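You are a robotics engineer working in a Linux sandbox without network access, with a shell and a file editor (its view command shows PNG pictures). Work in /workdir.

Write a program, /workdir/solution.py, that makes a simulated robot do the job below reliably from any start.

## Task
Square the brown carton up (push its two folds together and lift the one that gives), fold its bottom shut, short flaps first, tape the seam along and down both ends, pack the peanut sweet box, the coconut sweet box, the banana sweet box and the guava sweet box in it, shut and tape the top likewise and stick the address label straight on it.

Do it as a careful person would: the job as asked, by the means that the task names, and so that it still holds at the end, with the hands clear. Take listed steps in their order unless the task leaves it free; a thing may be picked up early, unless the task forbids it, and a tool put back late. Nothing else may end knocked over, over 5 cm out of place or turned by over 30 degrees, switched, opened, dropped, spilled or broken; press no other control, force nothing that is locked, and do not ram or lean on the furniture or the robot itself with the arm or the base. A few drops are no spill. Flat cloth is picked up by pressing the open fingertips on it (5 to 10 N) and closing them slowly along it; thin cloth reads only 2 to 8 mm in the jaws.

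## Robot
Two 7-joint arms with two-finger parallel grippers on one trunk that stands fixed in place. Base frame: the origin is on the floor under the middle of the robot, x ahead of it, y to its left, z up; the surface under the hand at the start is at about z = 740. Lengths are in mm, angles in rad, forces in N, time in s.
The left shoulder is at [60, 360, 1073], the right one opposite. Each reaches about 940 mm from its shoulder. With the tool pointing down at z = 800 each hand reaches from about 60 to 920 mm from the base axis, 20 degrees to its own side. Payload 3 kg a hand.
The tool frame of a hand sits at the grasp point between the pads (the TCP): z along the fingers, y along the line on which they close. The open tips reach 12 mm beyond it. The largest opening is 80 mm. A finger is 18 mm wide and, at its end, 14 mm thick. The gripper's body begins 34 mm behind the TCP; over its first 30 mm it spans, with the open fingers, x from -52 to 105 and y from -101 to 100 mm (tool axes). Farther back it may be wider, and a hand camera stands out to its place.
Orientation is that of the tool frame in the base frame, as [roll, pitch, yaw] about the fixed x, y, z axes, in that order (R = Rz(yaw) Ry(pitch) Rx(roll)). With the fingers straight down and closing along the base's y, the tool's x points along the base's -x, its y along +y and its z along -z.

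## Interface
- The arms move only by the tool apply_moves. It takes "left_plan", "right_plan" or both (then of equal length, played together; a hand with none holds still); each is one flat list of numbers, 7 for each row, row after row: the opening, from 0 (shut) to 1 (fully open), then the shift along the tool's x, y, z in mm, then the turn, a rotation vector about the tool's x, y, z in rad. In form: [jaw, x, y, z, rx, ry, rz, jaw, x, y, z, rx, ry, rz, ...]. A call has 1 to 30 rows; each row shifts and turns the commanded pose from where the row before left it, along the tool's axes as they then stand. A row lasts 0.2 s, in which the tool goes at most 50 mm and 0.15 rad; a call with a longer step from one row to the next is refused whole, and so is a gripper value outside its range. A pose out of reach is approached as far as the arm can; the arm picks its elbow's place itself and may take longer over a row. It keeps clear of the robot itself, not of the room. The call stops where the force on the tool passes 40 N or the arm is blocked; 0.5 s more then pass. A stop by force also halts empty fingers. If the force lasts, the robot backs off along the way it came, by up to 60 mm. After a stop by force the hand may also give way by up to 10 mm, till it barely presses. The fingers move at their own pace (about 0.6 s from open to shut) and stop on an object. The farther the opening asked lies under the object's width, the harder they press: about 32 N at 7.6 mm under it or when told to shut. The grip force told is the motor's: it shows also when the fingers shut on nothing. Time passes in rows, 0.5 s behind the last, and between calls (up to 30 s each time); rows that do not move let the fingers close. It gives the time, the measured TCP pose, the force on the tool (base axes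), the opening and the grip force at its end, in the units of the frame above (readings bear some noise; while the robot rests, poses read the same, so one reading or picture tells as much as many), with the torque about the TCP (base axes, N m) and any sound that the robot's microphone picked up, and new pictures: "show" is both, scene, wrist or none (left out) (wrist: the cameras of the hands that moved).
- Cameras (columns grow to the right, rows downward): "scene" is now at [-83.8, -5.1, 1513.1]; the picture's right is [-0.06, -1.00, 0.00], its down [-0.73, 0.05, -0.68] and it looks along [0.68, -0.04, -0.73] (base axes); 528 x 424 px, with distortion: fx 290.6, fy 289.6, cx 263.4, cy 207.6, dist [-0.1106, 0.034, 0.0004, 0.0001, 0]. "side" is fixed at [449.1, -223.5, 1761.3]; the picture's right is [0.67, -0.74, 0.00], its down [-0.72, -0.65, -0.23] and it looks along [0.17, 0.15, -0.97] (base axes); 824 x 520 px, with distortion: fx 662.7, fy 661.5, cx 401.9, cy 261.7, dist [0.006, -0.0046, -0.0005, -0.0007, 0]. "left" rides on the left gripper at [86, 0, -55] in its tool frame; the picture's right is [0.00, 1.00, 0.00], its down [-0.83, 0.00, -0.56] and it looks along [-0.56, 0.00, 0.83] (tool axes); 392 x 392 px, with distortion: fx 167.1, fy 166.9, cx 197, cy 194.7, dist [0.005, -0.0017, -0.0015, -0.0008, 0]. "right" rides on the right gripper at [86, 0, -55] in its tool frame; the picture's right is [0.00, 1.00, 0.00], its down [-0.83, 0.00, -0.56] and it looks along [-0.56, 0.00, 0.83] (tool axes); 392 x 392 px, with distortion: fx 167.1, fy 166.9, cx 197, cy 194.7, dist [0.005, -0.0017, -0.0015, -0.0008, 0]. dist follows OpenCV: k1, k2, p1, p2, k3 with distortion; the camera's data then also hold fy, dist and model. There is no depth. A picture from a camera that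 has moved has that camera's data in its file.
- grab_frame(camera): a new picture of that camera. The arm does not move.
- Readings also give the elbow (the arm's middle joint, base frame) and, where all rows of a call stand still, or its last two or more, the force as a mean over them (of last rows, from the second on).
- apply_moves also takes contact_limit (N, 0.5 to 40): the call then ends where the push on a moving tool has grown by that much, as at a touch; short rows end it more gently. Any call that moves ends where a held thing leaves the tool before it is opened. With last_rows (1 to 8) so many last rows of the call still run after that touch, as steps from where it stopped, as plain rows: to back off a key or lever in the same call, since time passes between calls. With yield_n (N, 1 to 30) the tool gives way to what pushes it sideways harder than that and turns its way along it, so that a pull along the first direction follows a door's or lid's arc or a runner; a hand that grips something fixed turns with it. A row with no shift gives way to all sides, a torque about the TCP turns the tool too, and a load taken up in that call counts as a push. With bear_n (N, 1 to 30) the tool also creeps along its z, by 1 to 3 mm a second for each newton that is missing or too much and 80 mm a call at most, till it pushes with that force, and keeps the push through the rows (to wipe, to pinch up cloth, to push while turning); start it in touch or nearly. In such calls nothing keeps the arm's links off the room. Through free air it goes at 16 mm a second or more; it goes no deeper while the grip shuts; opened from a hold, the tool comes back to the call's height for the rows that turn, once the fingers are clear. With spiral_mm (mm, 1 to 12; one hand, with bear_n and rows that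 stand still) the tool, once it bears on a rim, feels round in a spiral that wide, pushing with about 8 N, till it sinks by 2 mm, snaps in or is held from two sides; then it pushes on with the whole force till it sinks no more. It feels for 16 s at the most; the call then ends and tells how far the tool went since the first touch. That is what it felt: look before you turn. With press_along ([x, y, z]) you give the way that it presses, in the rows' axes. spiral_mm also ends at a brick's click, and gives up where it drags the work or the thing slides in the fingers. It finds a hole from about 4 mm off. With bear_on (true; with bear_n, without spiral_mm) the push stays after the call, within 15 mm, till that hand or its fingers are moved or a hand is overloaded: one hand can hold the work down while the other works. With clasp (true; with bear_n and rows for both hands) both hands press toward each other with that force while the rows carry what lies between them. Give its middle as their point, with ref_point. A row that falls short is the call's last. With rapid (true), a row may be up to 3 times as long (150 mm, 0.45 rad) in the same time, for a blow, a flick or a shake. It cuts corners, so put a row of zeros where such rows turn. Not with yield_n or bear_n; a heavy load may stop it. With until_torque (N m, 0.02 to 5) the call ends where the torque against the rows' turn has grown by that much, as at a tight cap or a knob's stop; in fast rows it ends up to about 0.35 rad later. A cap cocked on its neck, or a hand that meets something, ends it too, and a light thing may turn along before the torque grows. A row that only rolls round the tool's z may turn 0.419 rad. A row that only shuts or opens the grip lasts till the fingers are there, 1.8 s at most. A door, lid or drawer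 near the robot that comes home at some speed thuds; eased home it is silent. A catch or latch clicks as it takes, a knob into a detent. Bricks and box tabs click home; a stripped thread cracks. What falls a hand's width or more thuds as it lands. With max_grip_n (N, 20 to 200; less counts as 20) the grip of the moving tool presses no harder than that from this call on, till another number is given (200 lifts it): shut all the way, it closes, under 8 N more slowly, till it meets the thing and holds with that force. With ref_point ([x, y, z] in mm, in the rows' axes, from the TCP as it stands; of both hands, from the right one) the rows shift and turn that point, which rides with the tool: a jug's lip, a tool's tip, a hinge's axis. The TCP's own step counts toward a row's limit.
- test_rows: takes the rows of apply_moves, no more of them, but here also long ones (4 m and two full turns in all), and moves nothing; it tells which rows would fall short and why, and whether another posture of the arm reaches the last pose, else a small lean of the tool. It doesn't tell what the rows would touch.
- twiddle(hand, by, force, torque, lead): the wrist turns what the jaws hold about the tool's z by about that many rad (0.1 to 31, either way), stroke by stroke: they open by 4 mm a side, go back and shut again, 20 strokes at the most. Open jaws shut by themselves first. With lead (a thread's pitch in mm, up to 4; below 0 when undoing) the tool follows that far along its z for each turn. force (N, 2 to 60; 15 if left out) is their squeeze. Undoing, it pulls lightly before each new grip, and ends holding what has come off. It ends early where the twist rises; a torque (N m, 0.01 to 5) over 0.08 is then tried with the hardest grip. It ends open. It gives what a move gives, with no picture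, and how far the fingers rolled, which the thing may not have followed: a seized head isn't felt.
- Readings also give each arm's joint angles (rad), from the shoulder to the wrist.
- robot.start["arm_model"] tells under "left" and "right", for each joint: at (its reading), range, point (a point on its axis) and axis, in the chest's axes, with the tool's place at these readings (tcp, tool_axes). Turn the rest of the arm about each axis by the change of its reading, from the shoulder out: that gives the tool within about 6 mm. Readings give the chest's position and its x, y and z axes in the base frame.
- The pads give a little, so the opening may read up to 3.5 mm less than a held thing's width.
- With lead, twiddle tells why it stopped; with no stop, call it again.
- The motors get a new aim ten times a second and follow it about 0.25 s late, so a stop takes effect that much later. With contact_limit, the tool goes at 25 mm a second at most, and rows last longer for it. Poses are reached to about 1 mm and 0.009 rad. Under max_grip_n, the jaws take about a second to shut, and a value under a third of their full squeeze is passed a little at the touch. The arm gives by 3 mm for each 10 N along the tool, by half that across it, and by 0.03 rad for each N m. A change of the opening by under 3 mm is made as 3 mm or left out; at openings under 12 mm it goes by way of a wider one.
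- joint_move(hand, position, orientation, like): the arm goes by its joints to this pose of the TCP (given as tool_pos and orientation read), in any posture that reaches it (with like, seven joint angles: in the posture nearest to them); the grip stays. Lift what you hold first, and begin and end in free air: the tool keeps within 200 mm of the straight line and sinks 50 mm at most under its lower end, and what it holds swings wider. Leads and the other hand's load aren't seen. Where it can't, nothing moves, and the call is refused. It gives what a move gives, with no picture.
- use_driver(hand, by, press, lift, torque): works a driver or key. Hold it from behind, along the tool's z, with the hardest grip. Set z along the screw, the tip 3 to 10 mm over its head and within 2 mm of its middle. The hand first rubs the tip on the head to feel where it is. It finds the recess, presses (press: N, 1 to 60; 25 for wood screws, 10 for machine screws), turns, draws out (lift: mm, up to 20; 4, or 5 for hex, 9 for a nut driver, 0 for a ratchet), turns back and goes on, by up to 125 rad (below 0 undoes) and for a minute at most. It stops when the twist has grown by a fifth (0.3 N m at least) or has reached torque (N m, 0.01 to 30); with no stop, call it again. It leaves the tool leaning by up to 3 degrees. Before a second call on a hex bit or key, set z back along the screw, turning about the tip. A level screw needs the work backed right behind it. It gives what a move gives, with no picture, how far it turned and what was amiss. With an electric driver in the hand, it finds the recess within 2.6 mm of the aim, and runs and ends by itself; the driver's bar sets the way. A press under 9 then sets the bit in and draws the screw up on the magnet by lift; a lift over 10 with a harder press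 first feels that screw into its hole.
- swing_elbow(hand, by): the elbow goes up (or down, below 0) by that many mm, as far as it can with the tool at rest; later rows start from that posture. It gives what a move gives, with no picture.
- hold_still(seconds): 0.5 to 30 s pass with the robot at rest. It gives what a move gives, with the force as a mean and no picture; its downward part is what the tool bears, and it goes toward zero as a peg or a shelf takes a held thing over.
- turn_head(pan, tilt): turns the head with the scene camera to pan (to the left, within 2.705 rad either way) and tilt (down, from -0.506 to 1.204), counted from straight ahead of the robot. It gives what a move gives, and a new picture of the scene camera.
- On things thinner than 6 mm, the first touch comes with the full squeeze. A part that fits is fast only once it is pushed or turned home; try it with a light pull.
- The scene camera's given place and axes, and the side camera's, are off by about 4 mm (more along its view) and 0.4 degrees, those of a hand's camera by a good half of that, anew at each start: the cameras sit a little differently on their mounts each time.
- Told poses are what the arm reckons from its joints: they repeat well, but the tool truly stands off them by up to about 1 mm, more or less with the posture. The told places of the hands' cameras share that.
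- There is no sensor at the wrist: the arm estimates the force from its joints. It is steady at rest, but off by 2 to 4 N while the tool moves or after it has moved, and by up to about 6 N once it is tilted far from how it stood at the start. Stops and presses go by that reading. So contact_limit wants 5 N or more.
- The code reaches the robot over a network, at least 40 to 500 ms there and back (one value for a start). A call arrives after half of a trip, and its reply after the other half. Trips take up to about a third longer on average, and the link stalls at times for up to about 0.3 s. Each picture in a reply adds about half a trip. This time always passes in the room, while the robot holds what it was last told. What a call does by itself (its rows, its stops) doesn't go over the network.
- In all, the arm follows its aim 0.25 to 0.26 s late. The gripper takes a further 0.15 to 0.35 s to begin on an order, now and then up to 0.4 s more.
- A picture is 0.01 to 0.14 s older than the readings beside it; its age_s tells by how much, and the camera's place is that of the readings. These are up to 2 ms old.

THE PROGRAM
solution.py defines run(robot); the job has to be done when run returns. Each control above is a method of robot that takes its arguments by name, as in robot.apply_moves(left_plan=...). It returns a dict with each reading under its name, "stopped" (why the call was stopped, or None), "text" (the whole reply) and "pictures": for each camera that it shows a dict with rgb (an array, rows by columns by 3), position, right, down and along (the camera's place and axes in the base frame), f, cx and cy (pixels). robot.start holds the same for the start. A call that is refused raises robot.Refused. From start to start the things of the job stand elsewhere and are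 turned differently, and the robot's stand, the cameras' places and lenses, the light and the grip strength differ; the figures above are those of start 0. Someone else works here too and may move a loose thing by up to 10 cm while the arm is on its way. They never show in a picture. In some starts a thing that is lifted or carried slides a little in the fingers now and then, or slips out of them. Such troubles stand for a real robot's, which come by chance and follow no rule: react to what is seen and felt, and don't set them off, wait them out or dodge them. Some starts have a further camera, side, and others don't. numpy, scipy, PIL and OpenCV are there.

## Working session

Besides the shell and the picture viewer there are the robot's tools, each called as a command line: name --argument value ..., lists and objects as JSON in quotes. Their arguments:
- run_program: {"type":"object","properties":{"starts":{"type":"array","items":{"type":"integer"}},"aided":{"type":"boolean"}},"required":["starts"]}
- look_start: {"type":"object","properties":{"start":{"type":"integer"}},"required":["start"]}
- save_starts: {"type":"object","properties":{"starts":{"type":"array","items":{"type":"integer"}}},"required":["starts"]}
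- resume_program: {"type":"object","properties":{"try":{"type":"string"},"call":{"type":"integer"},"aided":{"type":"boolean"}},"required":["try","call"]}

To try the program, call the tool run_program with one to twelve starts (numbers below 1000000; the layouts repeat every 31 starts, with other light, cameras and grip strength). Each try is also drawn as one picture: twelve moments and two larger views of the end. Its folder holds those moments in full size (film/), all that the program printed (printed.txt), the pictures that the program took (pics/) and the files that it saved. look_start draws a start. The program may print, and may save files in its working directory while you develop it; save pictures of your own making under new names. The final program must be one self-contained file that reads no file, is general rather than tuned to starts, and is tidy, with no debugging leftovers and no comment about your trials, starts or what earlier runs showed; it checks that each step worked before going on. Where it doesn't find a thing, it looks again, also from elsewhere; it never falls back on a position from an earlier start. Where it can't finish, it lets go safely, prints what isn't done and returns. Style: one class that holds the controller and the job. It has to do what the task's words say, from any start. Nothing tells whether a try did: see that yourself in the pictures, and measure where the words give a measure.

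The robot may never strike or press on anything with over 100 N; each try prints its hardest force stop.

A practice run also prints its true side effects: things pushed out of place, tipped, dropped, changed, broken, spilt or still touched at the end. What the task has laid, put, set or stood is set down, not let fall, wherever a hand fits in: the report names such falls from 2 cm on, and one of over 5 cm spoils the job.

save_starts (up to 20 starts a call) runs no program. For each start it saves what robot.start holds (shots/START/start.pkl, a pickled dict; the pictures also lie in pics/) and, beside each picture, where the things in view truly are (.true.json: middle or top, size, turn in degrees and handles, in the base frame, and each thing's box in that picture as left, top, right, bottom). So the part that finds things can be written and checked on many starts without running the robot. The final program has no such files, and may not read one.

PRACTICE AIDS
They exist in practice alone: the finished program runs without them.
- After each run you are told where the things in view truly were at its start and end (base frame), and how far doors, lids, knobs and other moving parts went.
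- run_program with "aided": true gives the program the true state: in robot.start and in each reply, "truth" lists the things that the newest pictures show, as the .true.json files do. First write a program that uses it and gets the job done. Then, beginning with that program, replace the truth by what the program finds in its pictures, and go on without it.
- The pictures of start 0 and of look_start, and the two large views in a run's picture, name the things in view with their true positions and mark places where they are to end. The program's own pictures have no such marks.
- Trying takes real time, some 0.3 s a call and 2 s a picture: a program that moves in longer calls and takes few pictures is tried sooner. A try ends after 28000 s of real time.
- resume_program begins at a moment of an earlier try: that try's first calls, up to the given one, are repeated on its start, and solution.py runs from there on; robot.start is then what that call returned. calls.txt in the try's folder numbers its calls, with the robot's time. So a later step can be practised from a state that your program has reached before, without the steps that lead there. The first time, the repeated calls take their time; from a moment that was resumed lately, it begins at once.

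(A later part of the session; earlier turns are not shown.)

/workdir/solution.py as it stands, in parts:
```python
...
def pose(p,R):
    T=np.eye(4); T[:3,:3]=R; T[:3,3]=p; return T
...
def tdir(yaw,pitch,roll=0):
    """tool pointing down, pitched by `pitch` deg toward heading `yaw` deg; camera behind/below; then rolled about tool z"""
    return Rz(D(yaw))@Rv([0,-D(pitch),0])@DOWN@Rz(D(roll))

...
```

```bash
cd /workdir
for d in runs/05[0-4]*; do stat -c '%y %n' $d/solution.py $d/film.png; done; stat -c '%y %n' solution.py; cat exp/e18.py exp/e20.py exp/e21.py exp/e22.py exp/e28.py
```

```text
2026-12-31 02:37:27.776193282 +0000 runs/050_start22/solution.py
1970-01-01 00:00:00.000000000 +0000 runs/050_start22/film.png
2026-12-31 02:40:44.266982563 +0000 runs/051_start22/solution.py
1970-01-01 00:00:00.000000000 +0000 runs/051_start22/film.png
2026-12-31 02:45:24.762758739 +0000 runs/052_start22/solution.py
1970-01-01 00:00:00.000000000 +0000 runs/052_start22/film.png
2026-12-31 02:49:23.303021526 +0000 runs/053_start22/solution.py
1970-01-01 00:00:00.000000000 +0000 runs/053_start22/film.png
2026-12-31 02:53:01.524117090 +0000 runs/054_start22/solution.py
1970-01-01 00:00:00.000000000 +0000 runs/054_start22/film.png
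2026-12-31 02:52:24.120358507 +0000 solution.py

def run(robot):
    s=Base(robot); q=dict(quiet=True)
    C=pose([556,-105,740],Rz(D(-90.4)))
    P=lambda *a:(C@V(*a,1))[:3]
    def L(x,pitch=0,z=1):
        R=tdir(-90.4,pitch); return pose(P(x,0,z+max(0,18*np.sin(D(pitch))))-R@V(-9,0,12),R)
    A=V(-9,-40,12); B=V(-9,40,12)
    def hook(x,z,tilt=15,pt=A):
        R=Rv(-D(tilt)*C[:3,0])@tdir(89.6-45,0); y=20 if pt is A else 20-56
        return pose(P(x,y,z)-R@pt,R)
    print(handpts(hook(255,4))[:,2].min(),np.linalg.inv(C)@hook(255,4)@V(*B,1))
    s.go(left=[(L(-115,0,100),.75),L(-115,0,20)],right=[hook(267,100),hook(267,25)],**q)
    s.go(left=L(-115),right=hook(267,4),step=8,**q)
    s.go(left=L(-91,0,.5),right=hook(241,4),step=3)
    sh=lambda t:np.interp(t,[25,65],[0,127])
    b=lambda t:np.interp(t,[10,25,40],[28,4,1])/2
    def arc(t): return hook(105+150*np.cos(D(t))+3.5*np.sin(D(t))-b(t)+sh(t),max(4,150*np.sin(D(t))-5))
    def left(t):
        p=np.interp(t,[35,65],[0,22]); T=L(-105,p); pts=(handpts(T)-C[:3,3])@C[:3,:3]; pts=pts[pts[:,2]<150]; a=D(t)
        pen=((pts[:,0]+105)*np.sin(a)-(pts[:,2]-3.5)*np.cos(a)+3.5).max()/np.sin(a)
        return L(-105-(max(0,pen) if t>45 else 0)+b(t)+sh(t),p)
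    s.go(right=[arc(5),arc(10)],step=2,**q); fit_truth(s,tag='10')
    s.go(left=[left(t) for t in(15,20,25)],right=[arc(t) for t in(15,20,25)],step=4,**q)
    ths=np.arange(30,86,5)
    s.go(left=[left(t) for t in ths],right=[arc(t) for t in ths],step=10,**q); fit_truth(s,tag='85')
    x=(np.linalg.inv(C)@s.cmd['right']@V(*B,1))[0]
    s.go(right=[hook(x,154,6,B),hook(x,154,-4,B)],step=3,turn=.05,**q); fit_truth(s,tag='pressed')
    s.go(left=[shift(s.cmd['left'],0,15,0),shift(s.cmd['left'],0,60,60),shift(s.cmd['left'],0,160,150)],**q)
    x0=x-150*np.cos(D(85))
    top=lambda t,lead=0,dz=-3:hook(x0+150*np.cos(D(t))-lead,7+150*np.sin(D(t))+dz,-4,B)
    for tm,hold in((128,0),(128,0),(128,8),(128,25),(140,0)):
        s.go(right=[top(t,np.interp(t,[90,105],[0,4]),np.interp(t,[100,tm],[-3,-1])) for t in np.linspace(90,tm,8)],step=16,**q)
        if hold: s.take(robot.hold_still(seconds=hold))
        fit_truth(s,tag=tm)
        s.go(right=[top(t,0,0) for t in np.linspace(tm,88,8)]+[top(88,0,20)],step=16,**q); K,th=fit_truth(s,tag='rest')
        if th>86 or th<70: break
        c=(np.linalg.inv(C)@K)[0,3]-75*np.cos(D(th)); x0=c+50
        s.go(right=[top(th,0,10),top(th,0,-2)],step=5,**q)
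    s.go(right=top(th,0,60),**q)

def run(robot):
    s=Base(robot); q=dict(quiet=True)
    C=pose([556,-105,740],Rz(D(-90.4)))
    P=lambda *a:(C@V(*a,1))[:3]
    def L(x,pitch=0,z=1):
        R=tdir(-90.4,pitch); return pose(P(x,0,z+max(0,18*np.sin(D(pitch))))-R@V(-9,0,12),R)
    A=V(-9,-40,12); B=V(-9,40,12)
    def hook(x,z,tilt=15,pt=A):
        R=Rv(-D(tilt)*C[:3,0])@tdir(89.6-45,0); y=20 if pt is A else 20-56
        return pose(P(x,y,z)-R@pt,R)
    sh=lambda t:np.interp(t,[25,65],[0,127])
    b=lambda t:np.interp(t,[10,25,40],[28,2,0])/2
    def arc(t): return hook(105+150*np.cos(D(t))+3.5*np.sin(D(t))-b(t)+sh(t),max(4,150*np.sin(D(t))-5))
    def left(t):
        p=np.interp(t,[35,65],[0,22]); T=L(-105,p); pts=(handpts(T)-C[:3,3])@C[:3,:3]; pts=pts[pts[:,2]<150]; a=D(t)
        pen=((pts[:,0]+105)*np.sin(a)-(pts[:,2]-3.5)*np.cos(a)+3.5).max()/np.sin(a)
        return L(-105-(max(0,pen) if t>45 else 0)+b(t)+sh(t),p,np.interp(t,[15,25],[1,3]))
    s.go(left=[left(t) for t in(15,20,25)],right=[arc(t) for t in(15,20,25)],step=4,**q)
    ths=np.arange(30,86,5)
    s.go(left=[left(t) for t in ths],right=[arc(t) for t in ths],step=10,**q); fit_truth(s,tag='85')
    x=(np.linalg.inv(C)@s.cmd['right']@V(*B,1))[0]
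    s.go(right=[hook(x,154,6,B),hook(x,154,-4,B)],step=3,turn=.05,**q); fit_truth(s,tag='pressed')
    s.go(left=[shift(s.cmd['left'],0,15,0),shift(s.cmd['left'],0,60,60),shift(s.cmd['left'],0,160,150)],**q)
    x0=x-150*np.cos(D(85))
    top=lambda t,lead=0,dz=-3:hook(x0+150*np.cos(D(t))-lead,7+150*np.sin(D(t))+dz,-4,B)
    for tm,hold in((128,0),(128,0),(128,8),(128,25),(140,0)):
        s.go(right=[top(t,np.interp(t,[90,105],[0,4]),np.interp(t,[100,tm],[-3,-1])) for t in np.linspace(90,tm,8)],step=16,**q)
        if hold: s.take(robot.hold_still(seconds=hold))
        fit_truth(s,tag=tm)
        s.go(right=[top(t,0,0) for t in np.linspace(tm,88,8)]+[top(88,0,20)],step=16,**q); K,th=fit_truth(s,tag='rest')
        if th>86 or th<70: break
        c=(np.linalg.inv(C)@K)[0,3]-75*np.cos(D(th)); x0=c+50
        s.go(right=[top(th,0,10),top(th,0,-2)],step=5,**q)
    s.go(right=top(th,0,60),**q)

def run(robot):
    s=Base(robot); q=dict(quiet=True)
    C=pose([556,-105,740],Rz(D(-90.4)))
    P=lambda *a:(C@V(*a,1))[:3]
    def L(x,pitch=0,z=1):
        R=tdir(-90.4,pitch); return pose(P(x,0,z+max(0,18*np.sin(D(pitch))))-R@V(-9,0,12),R)
    A=V(-9,-40,12); B=V(-9,40,12)
    def hook(x,z,tilt=15,pt=A):
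        R=Rv(-D(tilt)*C[:3,0])@tdir(89.6-45,0); y=20 if pt is A else 20-56
        return pose(P(x,y,z)-R@pt,R)
    sh=lambda t:np.interp(t,[25,65],[0,127])
    b=lambda t:np.interp(t,[10,25,40],[28,2,0])/2
    def arc(t): return hook(105+150*np.cos(D(t))+3.5*np.sin(D(t))-b(t)+sh(t),max(4,150*np.sin(D(t))-5))
    def left(t):
        p=np.interp(t,[35,65],[0,22]); T=L(-105,p); pts=(handpts(T)-C[:3,3])@C[:3,:3]; pts=pts[pts[:,2]<150]; a=D(t)
        pen=((pts[:,0]+105)*np.sin(a)-(pts[:,2]-3.5)*np.cos(a)+3.5).max()/np.sin(a)
        return L(-105-(max(0,pen) if t>45 else 0)+b(t)+sh(t),p,np.interp(t,[15,25],[1,3]))
    s.go(left=[left(t) for t in(90,95)],right=[arc(t) for t in(90,95)],step=10,**q); fit_truth(s,tag='95')
    x=(np.linalg.inv(C)@s.cmd['right']@V(*B,1))[0]
    s.go(right=[hook(x,151.5,8,B)],step=3,turn=.05,**q); fit_truth(s,tag='pressed')
    s.go(left=[shift(s.cmd['left'],0,15,0),shift(s.cmd['left'],0,60,60),shift(s.cmd['left'],0,160,150)],**q)
    s.go(right=hook(x,152,-4,B),turn=.07,**q); fit_truth(s,tag='alone')
    x0=x-150*np.cos(D(92))
    top=lambda t,lead=0,dz=-3:hook(x0+150*np.cos(D(t))-lead,7+150*np.sin(D(t))+dz,-4,B)
    for tm,hold in((128,0),(128,0),(128,8),(128,25),(140,0)):
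        s.go(right=[top(t,np.interp(t,[90,105],[0,4]),np.interp(t,[100,tm],[-5,-1])) for t in np.linspace(92,tm,8)],step=16,**q)
        if hold: s.take(robot.hold_still(seconds=hold))
        fit_truth(s,tag=tm)
        s.go(right=[top(t,0,0) for t in np.linspace(tm,88,8)]+[top(88,0,20)],step=16,**q); K,th=fit_truth(s,tag='rest')
        if th>86 or th<70: break
        c=(np.linalg.inv(C)@K)[0,3]-75*np.cos(D(th)); x0=c+50
        s.go(right=[top(th,0,10),top(th,0,-4)],step=5,**q)
    s.go(right=top(th,0,60),**q)

def run(robot):
    s=Base(robot); q=dict(quiet=True)
    C=pose([556,-105,740],Rz(D(-90.4)))
    P=lambda *a:(C@V(*a,1))[:3]
    def L(x,pitch=0,z=1):
        R=tdir(-90.4,pitch); return pose(P(x,0,z+max(0,18*np.sin(D(pitch))))-R@V(-9,0,12),R)
    A=V(-9,-40,12); B=V(-9,40,12)
    def hook(x,z,tilt=15,pt=A):
        R=Rv(-D(tilt)*C[:3,0])@tdir(89.6-45,0); y=20 if pt is A else 20-56
        return pose(P(x,y,z)-R@pt,R)
    sh=lambda t:np.interp(t,[25,65],[0,127])
    b=lambda t:np.interp(t,[10,25,40],[28,2,0])/2
    def arc(t): return hook(105+150*np.cos(D(t))+3.5*np.sin(D(t))-b(t)+sh(t),max(4,150*np.sin(D(t))-5))
    def left(t):
        p=np.interp(t,[35,65],[0,22]); T=L(-105,p); pts=(handpts(T)-C[:3,3])@C[:3,:3]; pts=pts[pts[:,2]<150]; a=D(t)
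        pen=((pts[:,0]+105)*np.sin(a)-(pts[:,2]-3.5)*np.cos(a)+3.5).max()/np.sin(a)
        return L(-105-(max(0,pen) if t>45 else 0)+b(t)+sh(t),p,np.interp(t,[15,25],[1,3]))
    x=(np.linalg.inv(C)@s.cmd['right']@V(*B,1))[0]; x0=x-150*np.cos(D(128))+4
    top=lambda t,lead=0,dz=-3:hook(x0+150*np.cos(D(t))-lead,7+150*np.sin(D(t))+dz,-4,B)
    s.take(robot.hold_still(seconds=20)); fit_truth(s,tag='held')
    s.go(right=[top(t,0,0) for t in np.linspace(128,88,8)]+[top(88,0,40)],step=16,**q); K,th=fit_truth(s,tag='rest')
    s.take(robot.hold_still(seconds=10)); fit_truth(s,tag='later')

def run(robot):
    s=Base(robot); q=dict(quiet=True); sg={'left':1,'right':-1}
    C=pose([556,-105,740],Rz(D(-90.4)))
    P=lambda *a:(C@V(*a,1))[:3]
    A=V(-9,-40,12); B=V(-9,40,12)
    def hook(x,z,tilt=15,pt=A):
        R=Rv(-D(tilt)*C[:3,0])@tdir(89.6-45,0); y=20 if pt is A else 20-56
        return pose(P(x,y,z)-R@pt,R)
    K,th=fit_truth(s,tag='start')
    x0=(np.linalg.inv(C)@K)[0,3]-75*np.cos(D(th))+40
    top=lambda t,lead=0,dz=-3:hook(x0+150*np.cos(D(t))-lead,7+150*np.sin(D(t))+dz,-4,B)
    s.go(right=[top(th,0,10),top(th,0,-2)],step=5,**q); fit_truth(s,tag='press')
    s.go(right=[top(92,2,-3)],step=5,**q); fit_truth(s,tag='92')
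    s.go(right=[top(t,np.interp(t,[90,105],[2,4]),np.interp(t,[100,132],[-4,-1])) for t in np.linspace(95,132,8)],step=16,**q); fit_truth(s,tag='132')
    s.take(robot.hold_still(seconds=20)); fit_truth(s,tag='held')
    s.go(right=[top(t,0,0) for t in np.linspace(132,88,8)]+[top(88,0,40)],step=16,**q); K,th=fit_truth(s,tag='rest')
    s.go(left=(pose([480,150,1020],tdir(-30,0)),.25),right=(pose([480,-400,1020],tdir(30,0)),.25),**q)
    K,th=fit_truth(s,tag='start'); c=K[:3,3]; ex=K[:3,0]; ez=K[:3,2]
    u=D(20); U=np.sin(u)*ez-np.cos(u)*V(0,0,1); m=c+V(0,0,10)+ex*10/np.tan(D(th))
    G=lambda h,d:palm(m-sg[h]*ex*d,sg[h]*ex,U,40,-1)
    s.go(**{h:[shift(G(h,140),0,0,110),G(h,135),G(h,118)] for h in H},**q)
    for d in(109,107.5):
        s.go(**{h:G(h,d) for h in H},step=1.5,**q); fit_truth(s,tag=d)
    for v in(V(10,0,0),V(-10,0,0),V(0,0,10)):
        s.go(**{h:shift(s.cmd[h],v) for h in H},step=2,**q); fit_truth(s,tag=v)
```

```bash
cd /workdir; ls; cat lib.py
```

```text
__pycache__
dry.py
exp
kin.py
last.sh
lib.py
mk.sh
mont.py
pics
runs
shots
solution.py
start0
v
import numpy as np, cv2, pickle, sys, os, warnings
warnings.simplefilter('ignore')
from scipy.spatial.transform import Rotation as Rot

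def V(*a): return np.array(a, float)
def unit(v): v=np.asarray(v,float); return v/np.linalg.norm(v)
def Rv(v): return Rot.from_rotvec(v).as_matrix()
def Rz(a): return Rv([0,0,a])
def pose(p,R):
    T=np.eye(4); T[:3,:3]=R; T[:3,3]=p; return T
def aim(z,x):
    z=unit(z); x=np.asarray(x,float); x=unit(x-z*(x@z)); return np.c_[x,np.cross(z,x),z]
DOWN=aim([0,0,-1],[-1,0,0])
D=np.radians
H=('left','right')

CK=None
class Base:
    def __init__(s,robot):
        s.r=robot; s.last=robot.start; s.cmd={}; s.jaw={}; s.truth={}; s.n=0; s.ck={}; s.mem={}
        s.take(robot.start)
        s.arm={h:Arm(robot.start['arm_model'][h],robot.start) for h in H}
        for h in H:
            s.cmd[h]=s.meas(h); s.jaw[h]=1.0 if s.last[h+'_finger_gap']>78 else (0.0 if s.last[h+'_grip_force']>3 else s.last[h+'_finger_gap']/80)
        if CK:
            import base64; s.cmd,s.jaw,s.mem=pickle.loads(base64.b64decode(CK))
    def take(s,o):
        s.last={**s.last,**o}
        if s.cmd and '/runs/' in os.getcwd():
            s.ck[s.last['t']]=({h:s.meas(h) for h in H} if o.get('stopped') else dict(s.cmd),dict(s.jaw),{**s.mem,'q':{h:s.last[h+'_joint angles'] for h in H}})
            pickle.dump(s.ck,open('ck.pkl','wb'))
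        t=o.get('truth')
        if t:
            for k in (t['things'] if isinstance(t,dict) else t): s.truth[k['name']]=k
        return o
    def meas(s,h): return pose(s.last[h+'_tool_pos'],Rot.from_euler('xyz',s.last[h+'_orientation']).as_matrix())
    def F(s,h): return np.array(s.last[h+'_contact_force'])
    def rows(s,h,way,step,turn):
        pass
    def go(s,left=None,right=None,step=45,turn=0.14,show=None,quiet=False,**kw):
        """way = list of T | (T,jaw) ; both lists same length"""
        ways={h:w for h,w in (('left',left),('right',right)) if w is not None}
        for h in ways:
            if not isinstance(ways[h],list): ways[h]=[ways[h]]
        n=max(len(w) for w in ways.values())
        cur={h:s.cmd[h] for h in ways}; jaw=dict(s.jaw); seq={h:[] for h in ways}
        for i in range(n):
            tg={}
            for h,w in ways.items():
                e=w[min(i,len(w)-1)]
                if isinstance(e,tuple): e,jaw[h]=e
                tg[h]=cur[h] if e is None else e
            m=1
            for h in ways:
                m=max(m,np.linalg.norm(tg[h][:3,3]-cur[h][:3,3])/step,Rot.from_matrix(cur[h][:3,:3].T@tg[h][:3,:3]).magnitude()/turn)
            m=int(np.ceil(m-1e-6))
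            for h in ways:
                rv=Rot.from_matrix(cur[h][:3,:3].T@tg[h][:3,:3]).as_rotvec()
                for k in range(1,m+1):
                    seq[h].append((pose(cur[h][:3,3]+(tg[h][:3,3]-cur[h][:3,3])*k/m,cur[h][:3,:3]@Rv(rv*k/m)),jaw[h]))
                cur[h]=tg[h]
        N=len(next(iter(seq.values())))
        for h in ways:
            qs,w=s.arm[h].follow([T for T,_ in seq[h]],s.last[h+'_joint angles'])
            low=min(s.arm[h].lowest(q) for q in qs)
            if low<750: print('   ARM LOW',h,low); raise SystemExit
            if w>0.01: print('   MY IK FAILS',h,round(w,3),qs[-1])
        for a in range(0,N,30):
            plans={}
            for h in ways:
                flat=[];c=s.cmd[h]
                for T,j in seq[h][a:a+30]:
                    d=np.linalg.inv(c)@T
                    flat+=[float(j),*map(float,d[:3,3]),*map(float,Rot.from_matrix(d[:3,:3]).as_rotvec())]; c=T
                plans[h+'_plan']=flat; s.cmd[h]=c; s.jaw[h]=j
            tx=s.r.test_rows(**plans).get('text','')
            if 'fall short' in tx: print('   UNREACHABLE',tx); raise SystemExit
            if show and a+30>=N: plans['show']=show
            o=s.take(s.r.apply_moves(**plans,**kw)); s.n+=1
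            for k in o:
                if 'reach' in k or 'sound' in k or 'heard' in k: print('   NOTE',k,o[k])
            if o['stopped']:
                print('   STOPPED',o['stopped'])
                for h in ways: s.cmd[h]=s.meas(h)
                break
        if not quiet: s.tell(ways)
        return o
    def tell(s,hs=H,tag=''):
        for h in hs:
            m=s.meas(h); e=m[:3,3]-s.cmd[h][:3,3]
            print(f"  {tag}#{s.n} t={s.last['t']:.0f} {h[0]} p={np.round(m[:3,3],1)} err={np.round(e,1)} rot={np.degrees(Rot.from_matrix(m[:3,:3].T@s.cmd[h][:3,:3]).magnitude()):.1f} F={s.F(h)} gap={s.last[h+'_finger_gap']} g={s.last[h+'_grip_force']} q={np.round(s.last[h+'_joint angles'],2)}")
    def grab(s,cam):
        o=s.take(s.r.grab_frame(camera=cam)); s.n+=1; return o['pictures'][cam]
    def grip(s,**j):
        n=j.pop('n',4); kw={k:j.pop(k) for k in list(j) if k not in H}
        return s.go(**{h:[(None,v)]*n for h,v in j.items()},**kw)
    def lookpose(s,target,along,dist,up):
        """tool pose whose camera looks along `along` at target from dist; up = rough tool x direction"""
        C=aim(along,up)
        ct=aim([-0.563,0,0.826],[1,0,0])
        R=C@ct.T
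        return pose(np.asarray(target,float)-unit(along)*dist-R@V(86,0,-55),R)
    def carton(s,tag=''):
        for n,t in s.truth.items():
            if n.startswith('brown carton'):
                print('   ',tag,n[13:],{k:v for k,v in t.items() if k in('centre','top','yaw','tilt','now','pivot','axis')})
np.set_printoptions(suppress=True,precision=3,linewidth=200)

class Arm:
    def __init__(s,m,o):
        s.q0=np.array(m['at']); s.lo,s.hi=np.array(m['range']).T
        C=np.array(o['chest axes']).T; c=np.array(o['chest position'])
        s.P=np.array(m['point'])@C.T+c; s.A=np.array([unit(a) for a in m['axis']])@C.T
        U,_,W=np.linalg.svd(C@np.array(m['tool_axes']).T)
        s.T=pose(C@m['tcp']+c,U@W)
        s.K=[np.array([[0,-a[2],a[1]],[a[2],0,-a[0]],[-a[1],a[0],0]]) for a in s.A]; s.K2=[k@k for k in s.K]
    def fk(s,q):
        R=np.eye(3);t=np.zeros(3);P=np.zeros((7,3));A=np.zeros((7,3))
        for i in range(7):
            P[i]=R@s.P[i]+t;A[i]=R@s.A[i];d=q[i]-s.q0[i]
            R=R@(np.eye(3)+np.sin(d)*s.K[i]+(1-np.cos(d))*s.K2[i]); t=P[i]-R@s.P[i]
        return pose(t,R)@s.T,P,A
    def ik(s,T,q,it=40):
        q=np.array(q,float); mid=(s.lo+s.hi)/2; half=(s.hi-s.lo)/2
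        for k in range(it):
            F,P,A=s.fk(q)
            e=np.r_[(T[:3,3]-F[:3,3])/300,cv2.Rodrigues(T[:3,:3]@F[:3,:3].T)[0].ravel()]
            n=np.linalg.norm(e)
            if n<5e-4 and k>1: break
            J=np.r_[np.cross(A,F[:3,3]-P).T/300,A.T]
            Ji=J.T@np.linalg.inv(J@J.T+1e-3*np.eye(6))
            u=(q-mid)/half; g=-0.1*u**9
            q=np.clip(q+Ji@(e*min(1,0.3/max(n,1e-9)))+(np.eye(7)-Ji@J)@g*(k<8),s.lo+.02,s.hi-.02)
        return q,n
    def balls(s,q):
        F,P,A=s.fk(q); z=F[:3,2]; w=P[5]; t=F[:3,3]
        return np.array([[*P[3],75],[*(P[3]+w)/2,70],[*w,60],[*(w+60*A[5]),50],[*(w-60*A[5]),50],[*(t-207*z),52],[*(t-250*z),50],[*(t-150*z),47]])
    def lowest(s,q):
        b=s.balls(q); return (b[:,2]-b[:,3]).min()
    def follow(s,Ts,q):
        worst=0;qs=[]
        for T in Ts:
            q,n=s.ik(T,q); worst=max(worst,n); qs.append(q)
        return np.array(qs),worst
def lerp(A,B,u):
    return pose(A[:3,3]+(B[:3,3]-A[:3,3])*u,A[:3,:3]@Rv(u*Rot.from_matrix(A[:3,:3].T@B[:3,:3]).as_rotvec()))
def dense(Ts,step=40,turn=.15):
    out=[]
    for A,B in zip(Ts,Ts[1:]):
        m=int(np.ceil(max(1,np.linalg.norm(B[:3,3]-A[:3,3])/step,Rot.from_matrix(A[:3,:3].T@B[:3,:3]).magnitude()/turn)))
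        out+=[lerp(A,B,k/m) for k in range(1,m+1)]
    return out
def shift(T,*d): T=T.copy(); T[:3,3]+=np.asarray(d[0] if len(d)==1 else d,float); return T
def about(T,p,rv):
    R=Rv(rv); return pose(p+R@(T[:3,3]-p),R@T[:3,:3])
def camR(c): return np.array([c['right'],c['down'],c['along']],float)
def proj(c,P):
    P=np.asarray(P,float); X=(P-c['position'])@camR(c).T; z=np.maximum(X[...,2],1e-3); x=X[...,0]/z;y=X[...,1]/z
    k1,k2,p1,p2,k3=c['dist']; r=np.minimum(x*x+y*y,4); g=1+k1*r+k2*r*r+k3*r**3
    return np.stack([c['f']*(x*g+2*p1*x*y+p2*(r+2*x*x))+c['cx'],c['fy']*(y*g+p1*(r+2*y*y)+2*p2*x*y)+c['cy']],-1)
def ray(c,uv):
    K=np.array([[c['f'],0,c['cx']],[0,c['fy'],c['cy']],[0,0,1.]])
    uv=np.asarray(uv,float); n=cv2.undistortPoints(uv.reshape(-1,1,2),K,np.array(c['dist'],float))[:,0]
    return (np.c_[n,np.ones(len(n))]@camR(c)).reshape(uv.shape[:-1]+(3,))
def onz(c,uv,z):
    d=ray(c,uv); return c['position']+d*((z-c['position'][2])/d[...,2])[...,None]
def ortho(c,o,ex,ey,n,m,res=1.):
    u,v=np.meshgrid((np.arange(n)-n/2)*res,(np.arange(m)-m/2)*res)
    p=proj(c,np.asarray(o,float)+u[...,None]*np.asarray(ex,float)+v[...,None]*np.asarray(ey,float)).astype(np.float32)
    return cv2.remap(c['rgb'],p[...,0],p[...,1],cv2.INTER_CUBIC)
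def loadpic(f):
    import json
    c=json.load(open(f[:-4]+'.json')); c['rgb']=cv2.imread(f)[...,::-1].copy(); c['position']=np.array(c['position']); return c
def tdir(yaw,pitch,roll=0):
    """tool pointing down, pitched by `pitch` deg toward heading `yaw` deg; camera behind/below; then rolled about tool z"""
    return Rz(D(yaw))@Rv([0,-D(pitch),0])@DOWN@Rz(D(roll))

HANDPTS=np.array([[x,y,z] for x in(-20,20) for y in(-102,-50,0,50,102) for z in(-35,-105)]+[[x,y,z] for x in(-53,76,105) for y in(-16,16) for z in(-47,-84)]+[[x,y,12] for x in(-9,9) for y in(-54,54)]+[[47*np.cos(a),47*np.sin(a),z] for a in np.arange(0,6.2,.8) for z in(-115,-180,-250)],float)
def handpts(T): return HANDPTS@T[:3,:3].T+T[:3,3]

def state(s,tag='',cam='side'):
    s.truth={}; s.grab(cam); t=s.truth; c=t.get('brown carton',{})
    sh=lambda n:''.join(w[0] if w not in('back','bottom') else {'back':'k','bottom':'B'}[w] for w in n.split()[2:])
    i=t.get('brown carton inside',{})
    print(' ==',tag,c.get('centre'),c.get('yaw'),c.get('tilt'),'in',i.get('top'),' '.join(f"{sh(n)}={v['now']:.1f}" for n,v in sorted(t.items()) if 'now' in v))
def brief(s,cam='side'):
    s.truth={}; s.grab(cam); t=s.truth; c=t.get('brown carton',{})
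    w=[v['now'] if 'back' not in n else 180-v['now'] for n,v in t.items() if n.endswith('wall')]
    return f"th={np.mean(w):.1f} tilt={c.get('tilt')} Fl={s.F('left')} Fr={s.F('right')}",np.mean(w)

def gunpose(p,down,travel):
    """gun frame with the roller centre at p"""
    x=unit(down); y=-np.asarray(travel,float); y=unit(y-x*(y@x)); R=np.c_[x,y,np.cross(x,y)]
    return pose(np.asarray(p,float)-R@V(141.4,-49.6,0),R)
def guntruth(s,cam='side'):
    s.truth={}; s.grab(cam); t=s.truth.get('red tape gun',{}); return {k:t.get(k) for k in('centre','yaw','tilt','handles')},[n for n in s.truth if 'tape' in n]

def fit_truth(s,cams=('side',),tag=''):
    """box frame K: centre of tube, x = left->right wall, z = bottom->top ; theta"""
    if hasattr(type(s.r),'put') and 'K' in s.mem: return s.mem['K'],s.mem['th']
    s.truth={}
    for c in cams: s.grab(c)
    t={n[13:]:v for n,v in s.truth.items() if n.startswith('brown carton')}
    w=[v['now'] if 'back' not in n else 180-v['now'] for n,v in t.items() if n.endswith('wall')]
    th=D(np.mean(w)) if w else D(90); e=V(np.cos(th),0,np.sin(th)); n=V(-np.sin(th),0,np.cos(th))
    mid={'front':V(0,0,-1.75),'back':150*e+V(0,0,1.75),'left':V(-105,0,0)+75*e+1.75*n,'right':V(105,0,0)+75*e-1.75*n}
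    A=[];B=[]
    for k,v in t.items():
        p=k.split()
        if k=='': A.append(mid['front']);B.append(v['centre'])
        elif p[-1]=='wall': A.append(mid[p[0]]);B.append(v['centre'])
        elif p[-1]=='flap': A.append(mid[p[0]]+V(0,(51 if p[0] in('front','back') else 47)*(1 if p[1]=='top' else -1),0));B.append(v['pivot'])
    A=np.array(A)-75*e;B=np.array(B,float)
    R=Rot.align_vectors(B-B.mean(0),A-A.mean(0))[0].as_matrix(); c=B.mean(0)-R@A.mean(0)
    K=pose(c,np.c_[R[:,0],-R[:,2],R[:,1]])
    sh=lambda n:''.join(w[0] if w not in('back','bottom') else {'back':'k','bottom':'B'}[w] for w in n.split()[:2])
    print(f" == {tag} c={np.round(c)} x={np.round(K[:3,0],2)} z={np.round(K[:3,2],2)} th={np.degrees(th):.1f}",' '.join(f"{sh(n)}={v['now']:.0f}" for n,v in sorted(t.items()) if n.endswith('flap')),'Fl',s.F('left'),'Fr',s.F('right'))
    s.mem['K']=K; s.mem['th']=np.degrees(th); s.take({})
    return K,np.degrees(th)

def palm(p,n,u,a,cam=-1):
    """fingertips' edge at p on a wall with inward normal n, the tool leaning by a along u; cam=-1: camera away from wall"""
    n=unit(n); u=unit(u); a=D(a); R=aim(np.cos(a)*n+np.sin(a)*u,cam*(np.sin(a)*n-np.cos(a)*u))
    return pose(p-R@V(9*cam,0,12),R)

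def rowsof(c,Ts,j=.5):
    flat=[]
    for T in Ts:
        d=np.linalg.inv(c)@T; flat+=[float(j),*map(float,d[:3,3]),*map(float,Rot.from_matrix(d[:3,:3]).as_rotvec())]; c=T
    return flat

def touch(R,P,n,gap=0):
    """tool pose of orientation R whose fingertips just meet the plane through P with outward normal n (tips centred on P)"""
    pts=np.array([[x,y,12] for x in(-9,9) for y in(-13-gap/2,13+gap/2)])@R.T; d=pts@n
    return pose(P-pts[d<d.min()+1.5].mean(0),R)
def flap(hinge,inw,phi,r):
    """point on the outer face of a flap folded in by phi, r from the hinge; and the face's normal"""
    a=D(phi); up=V(0,0,1); n=np.sin(a)*up-np.cos(a)*inw
    return hinge+r*(np.cos(a)*up+np.sin(a)*inw)+1.75*n,n
```

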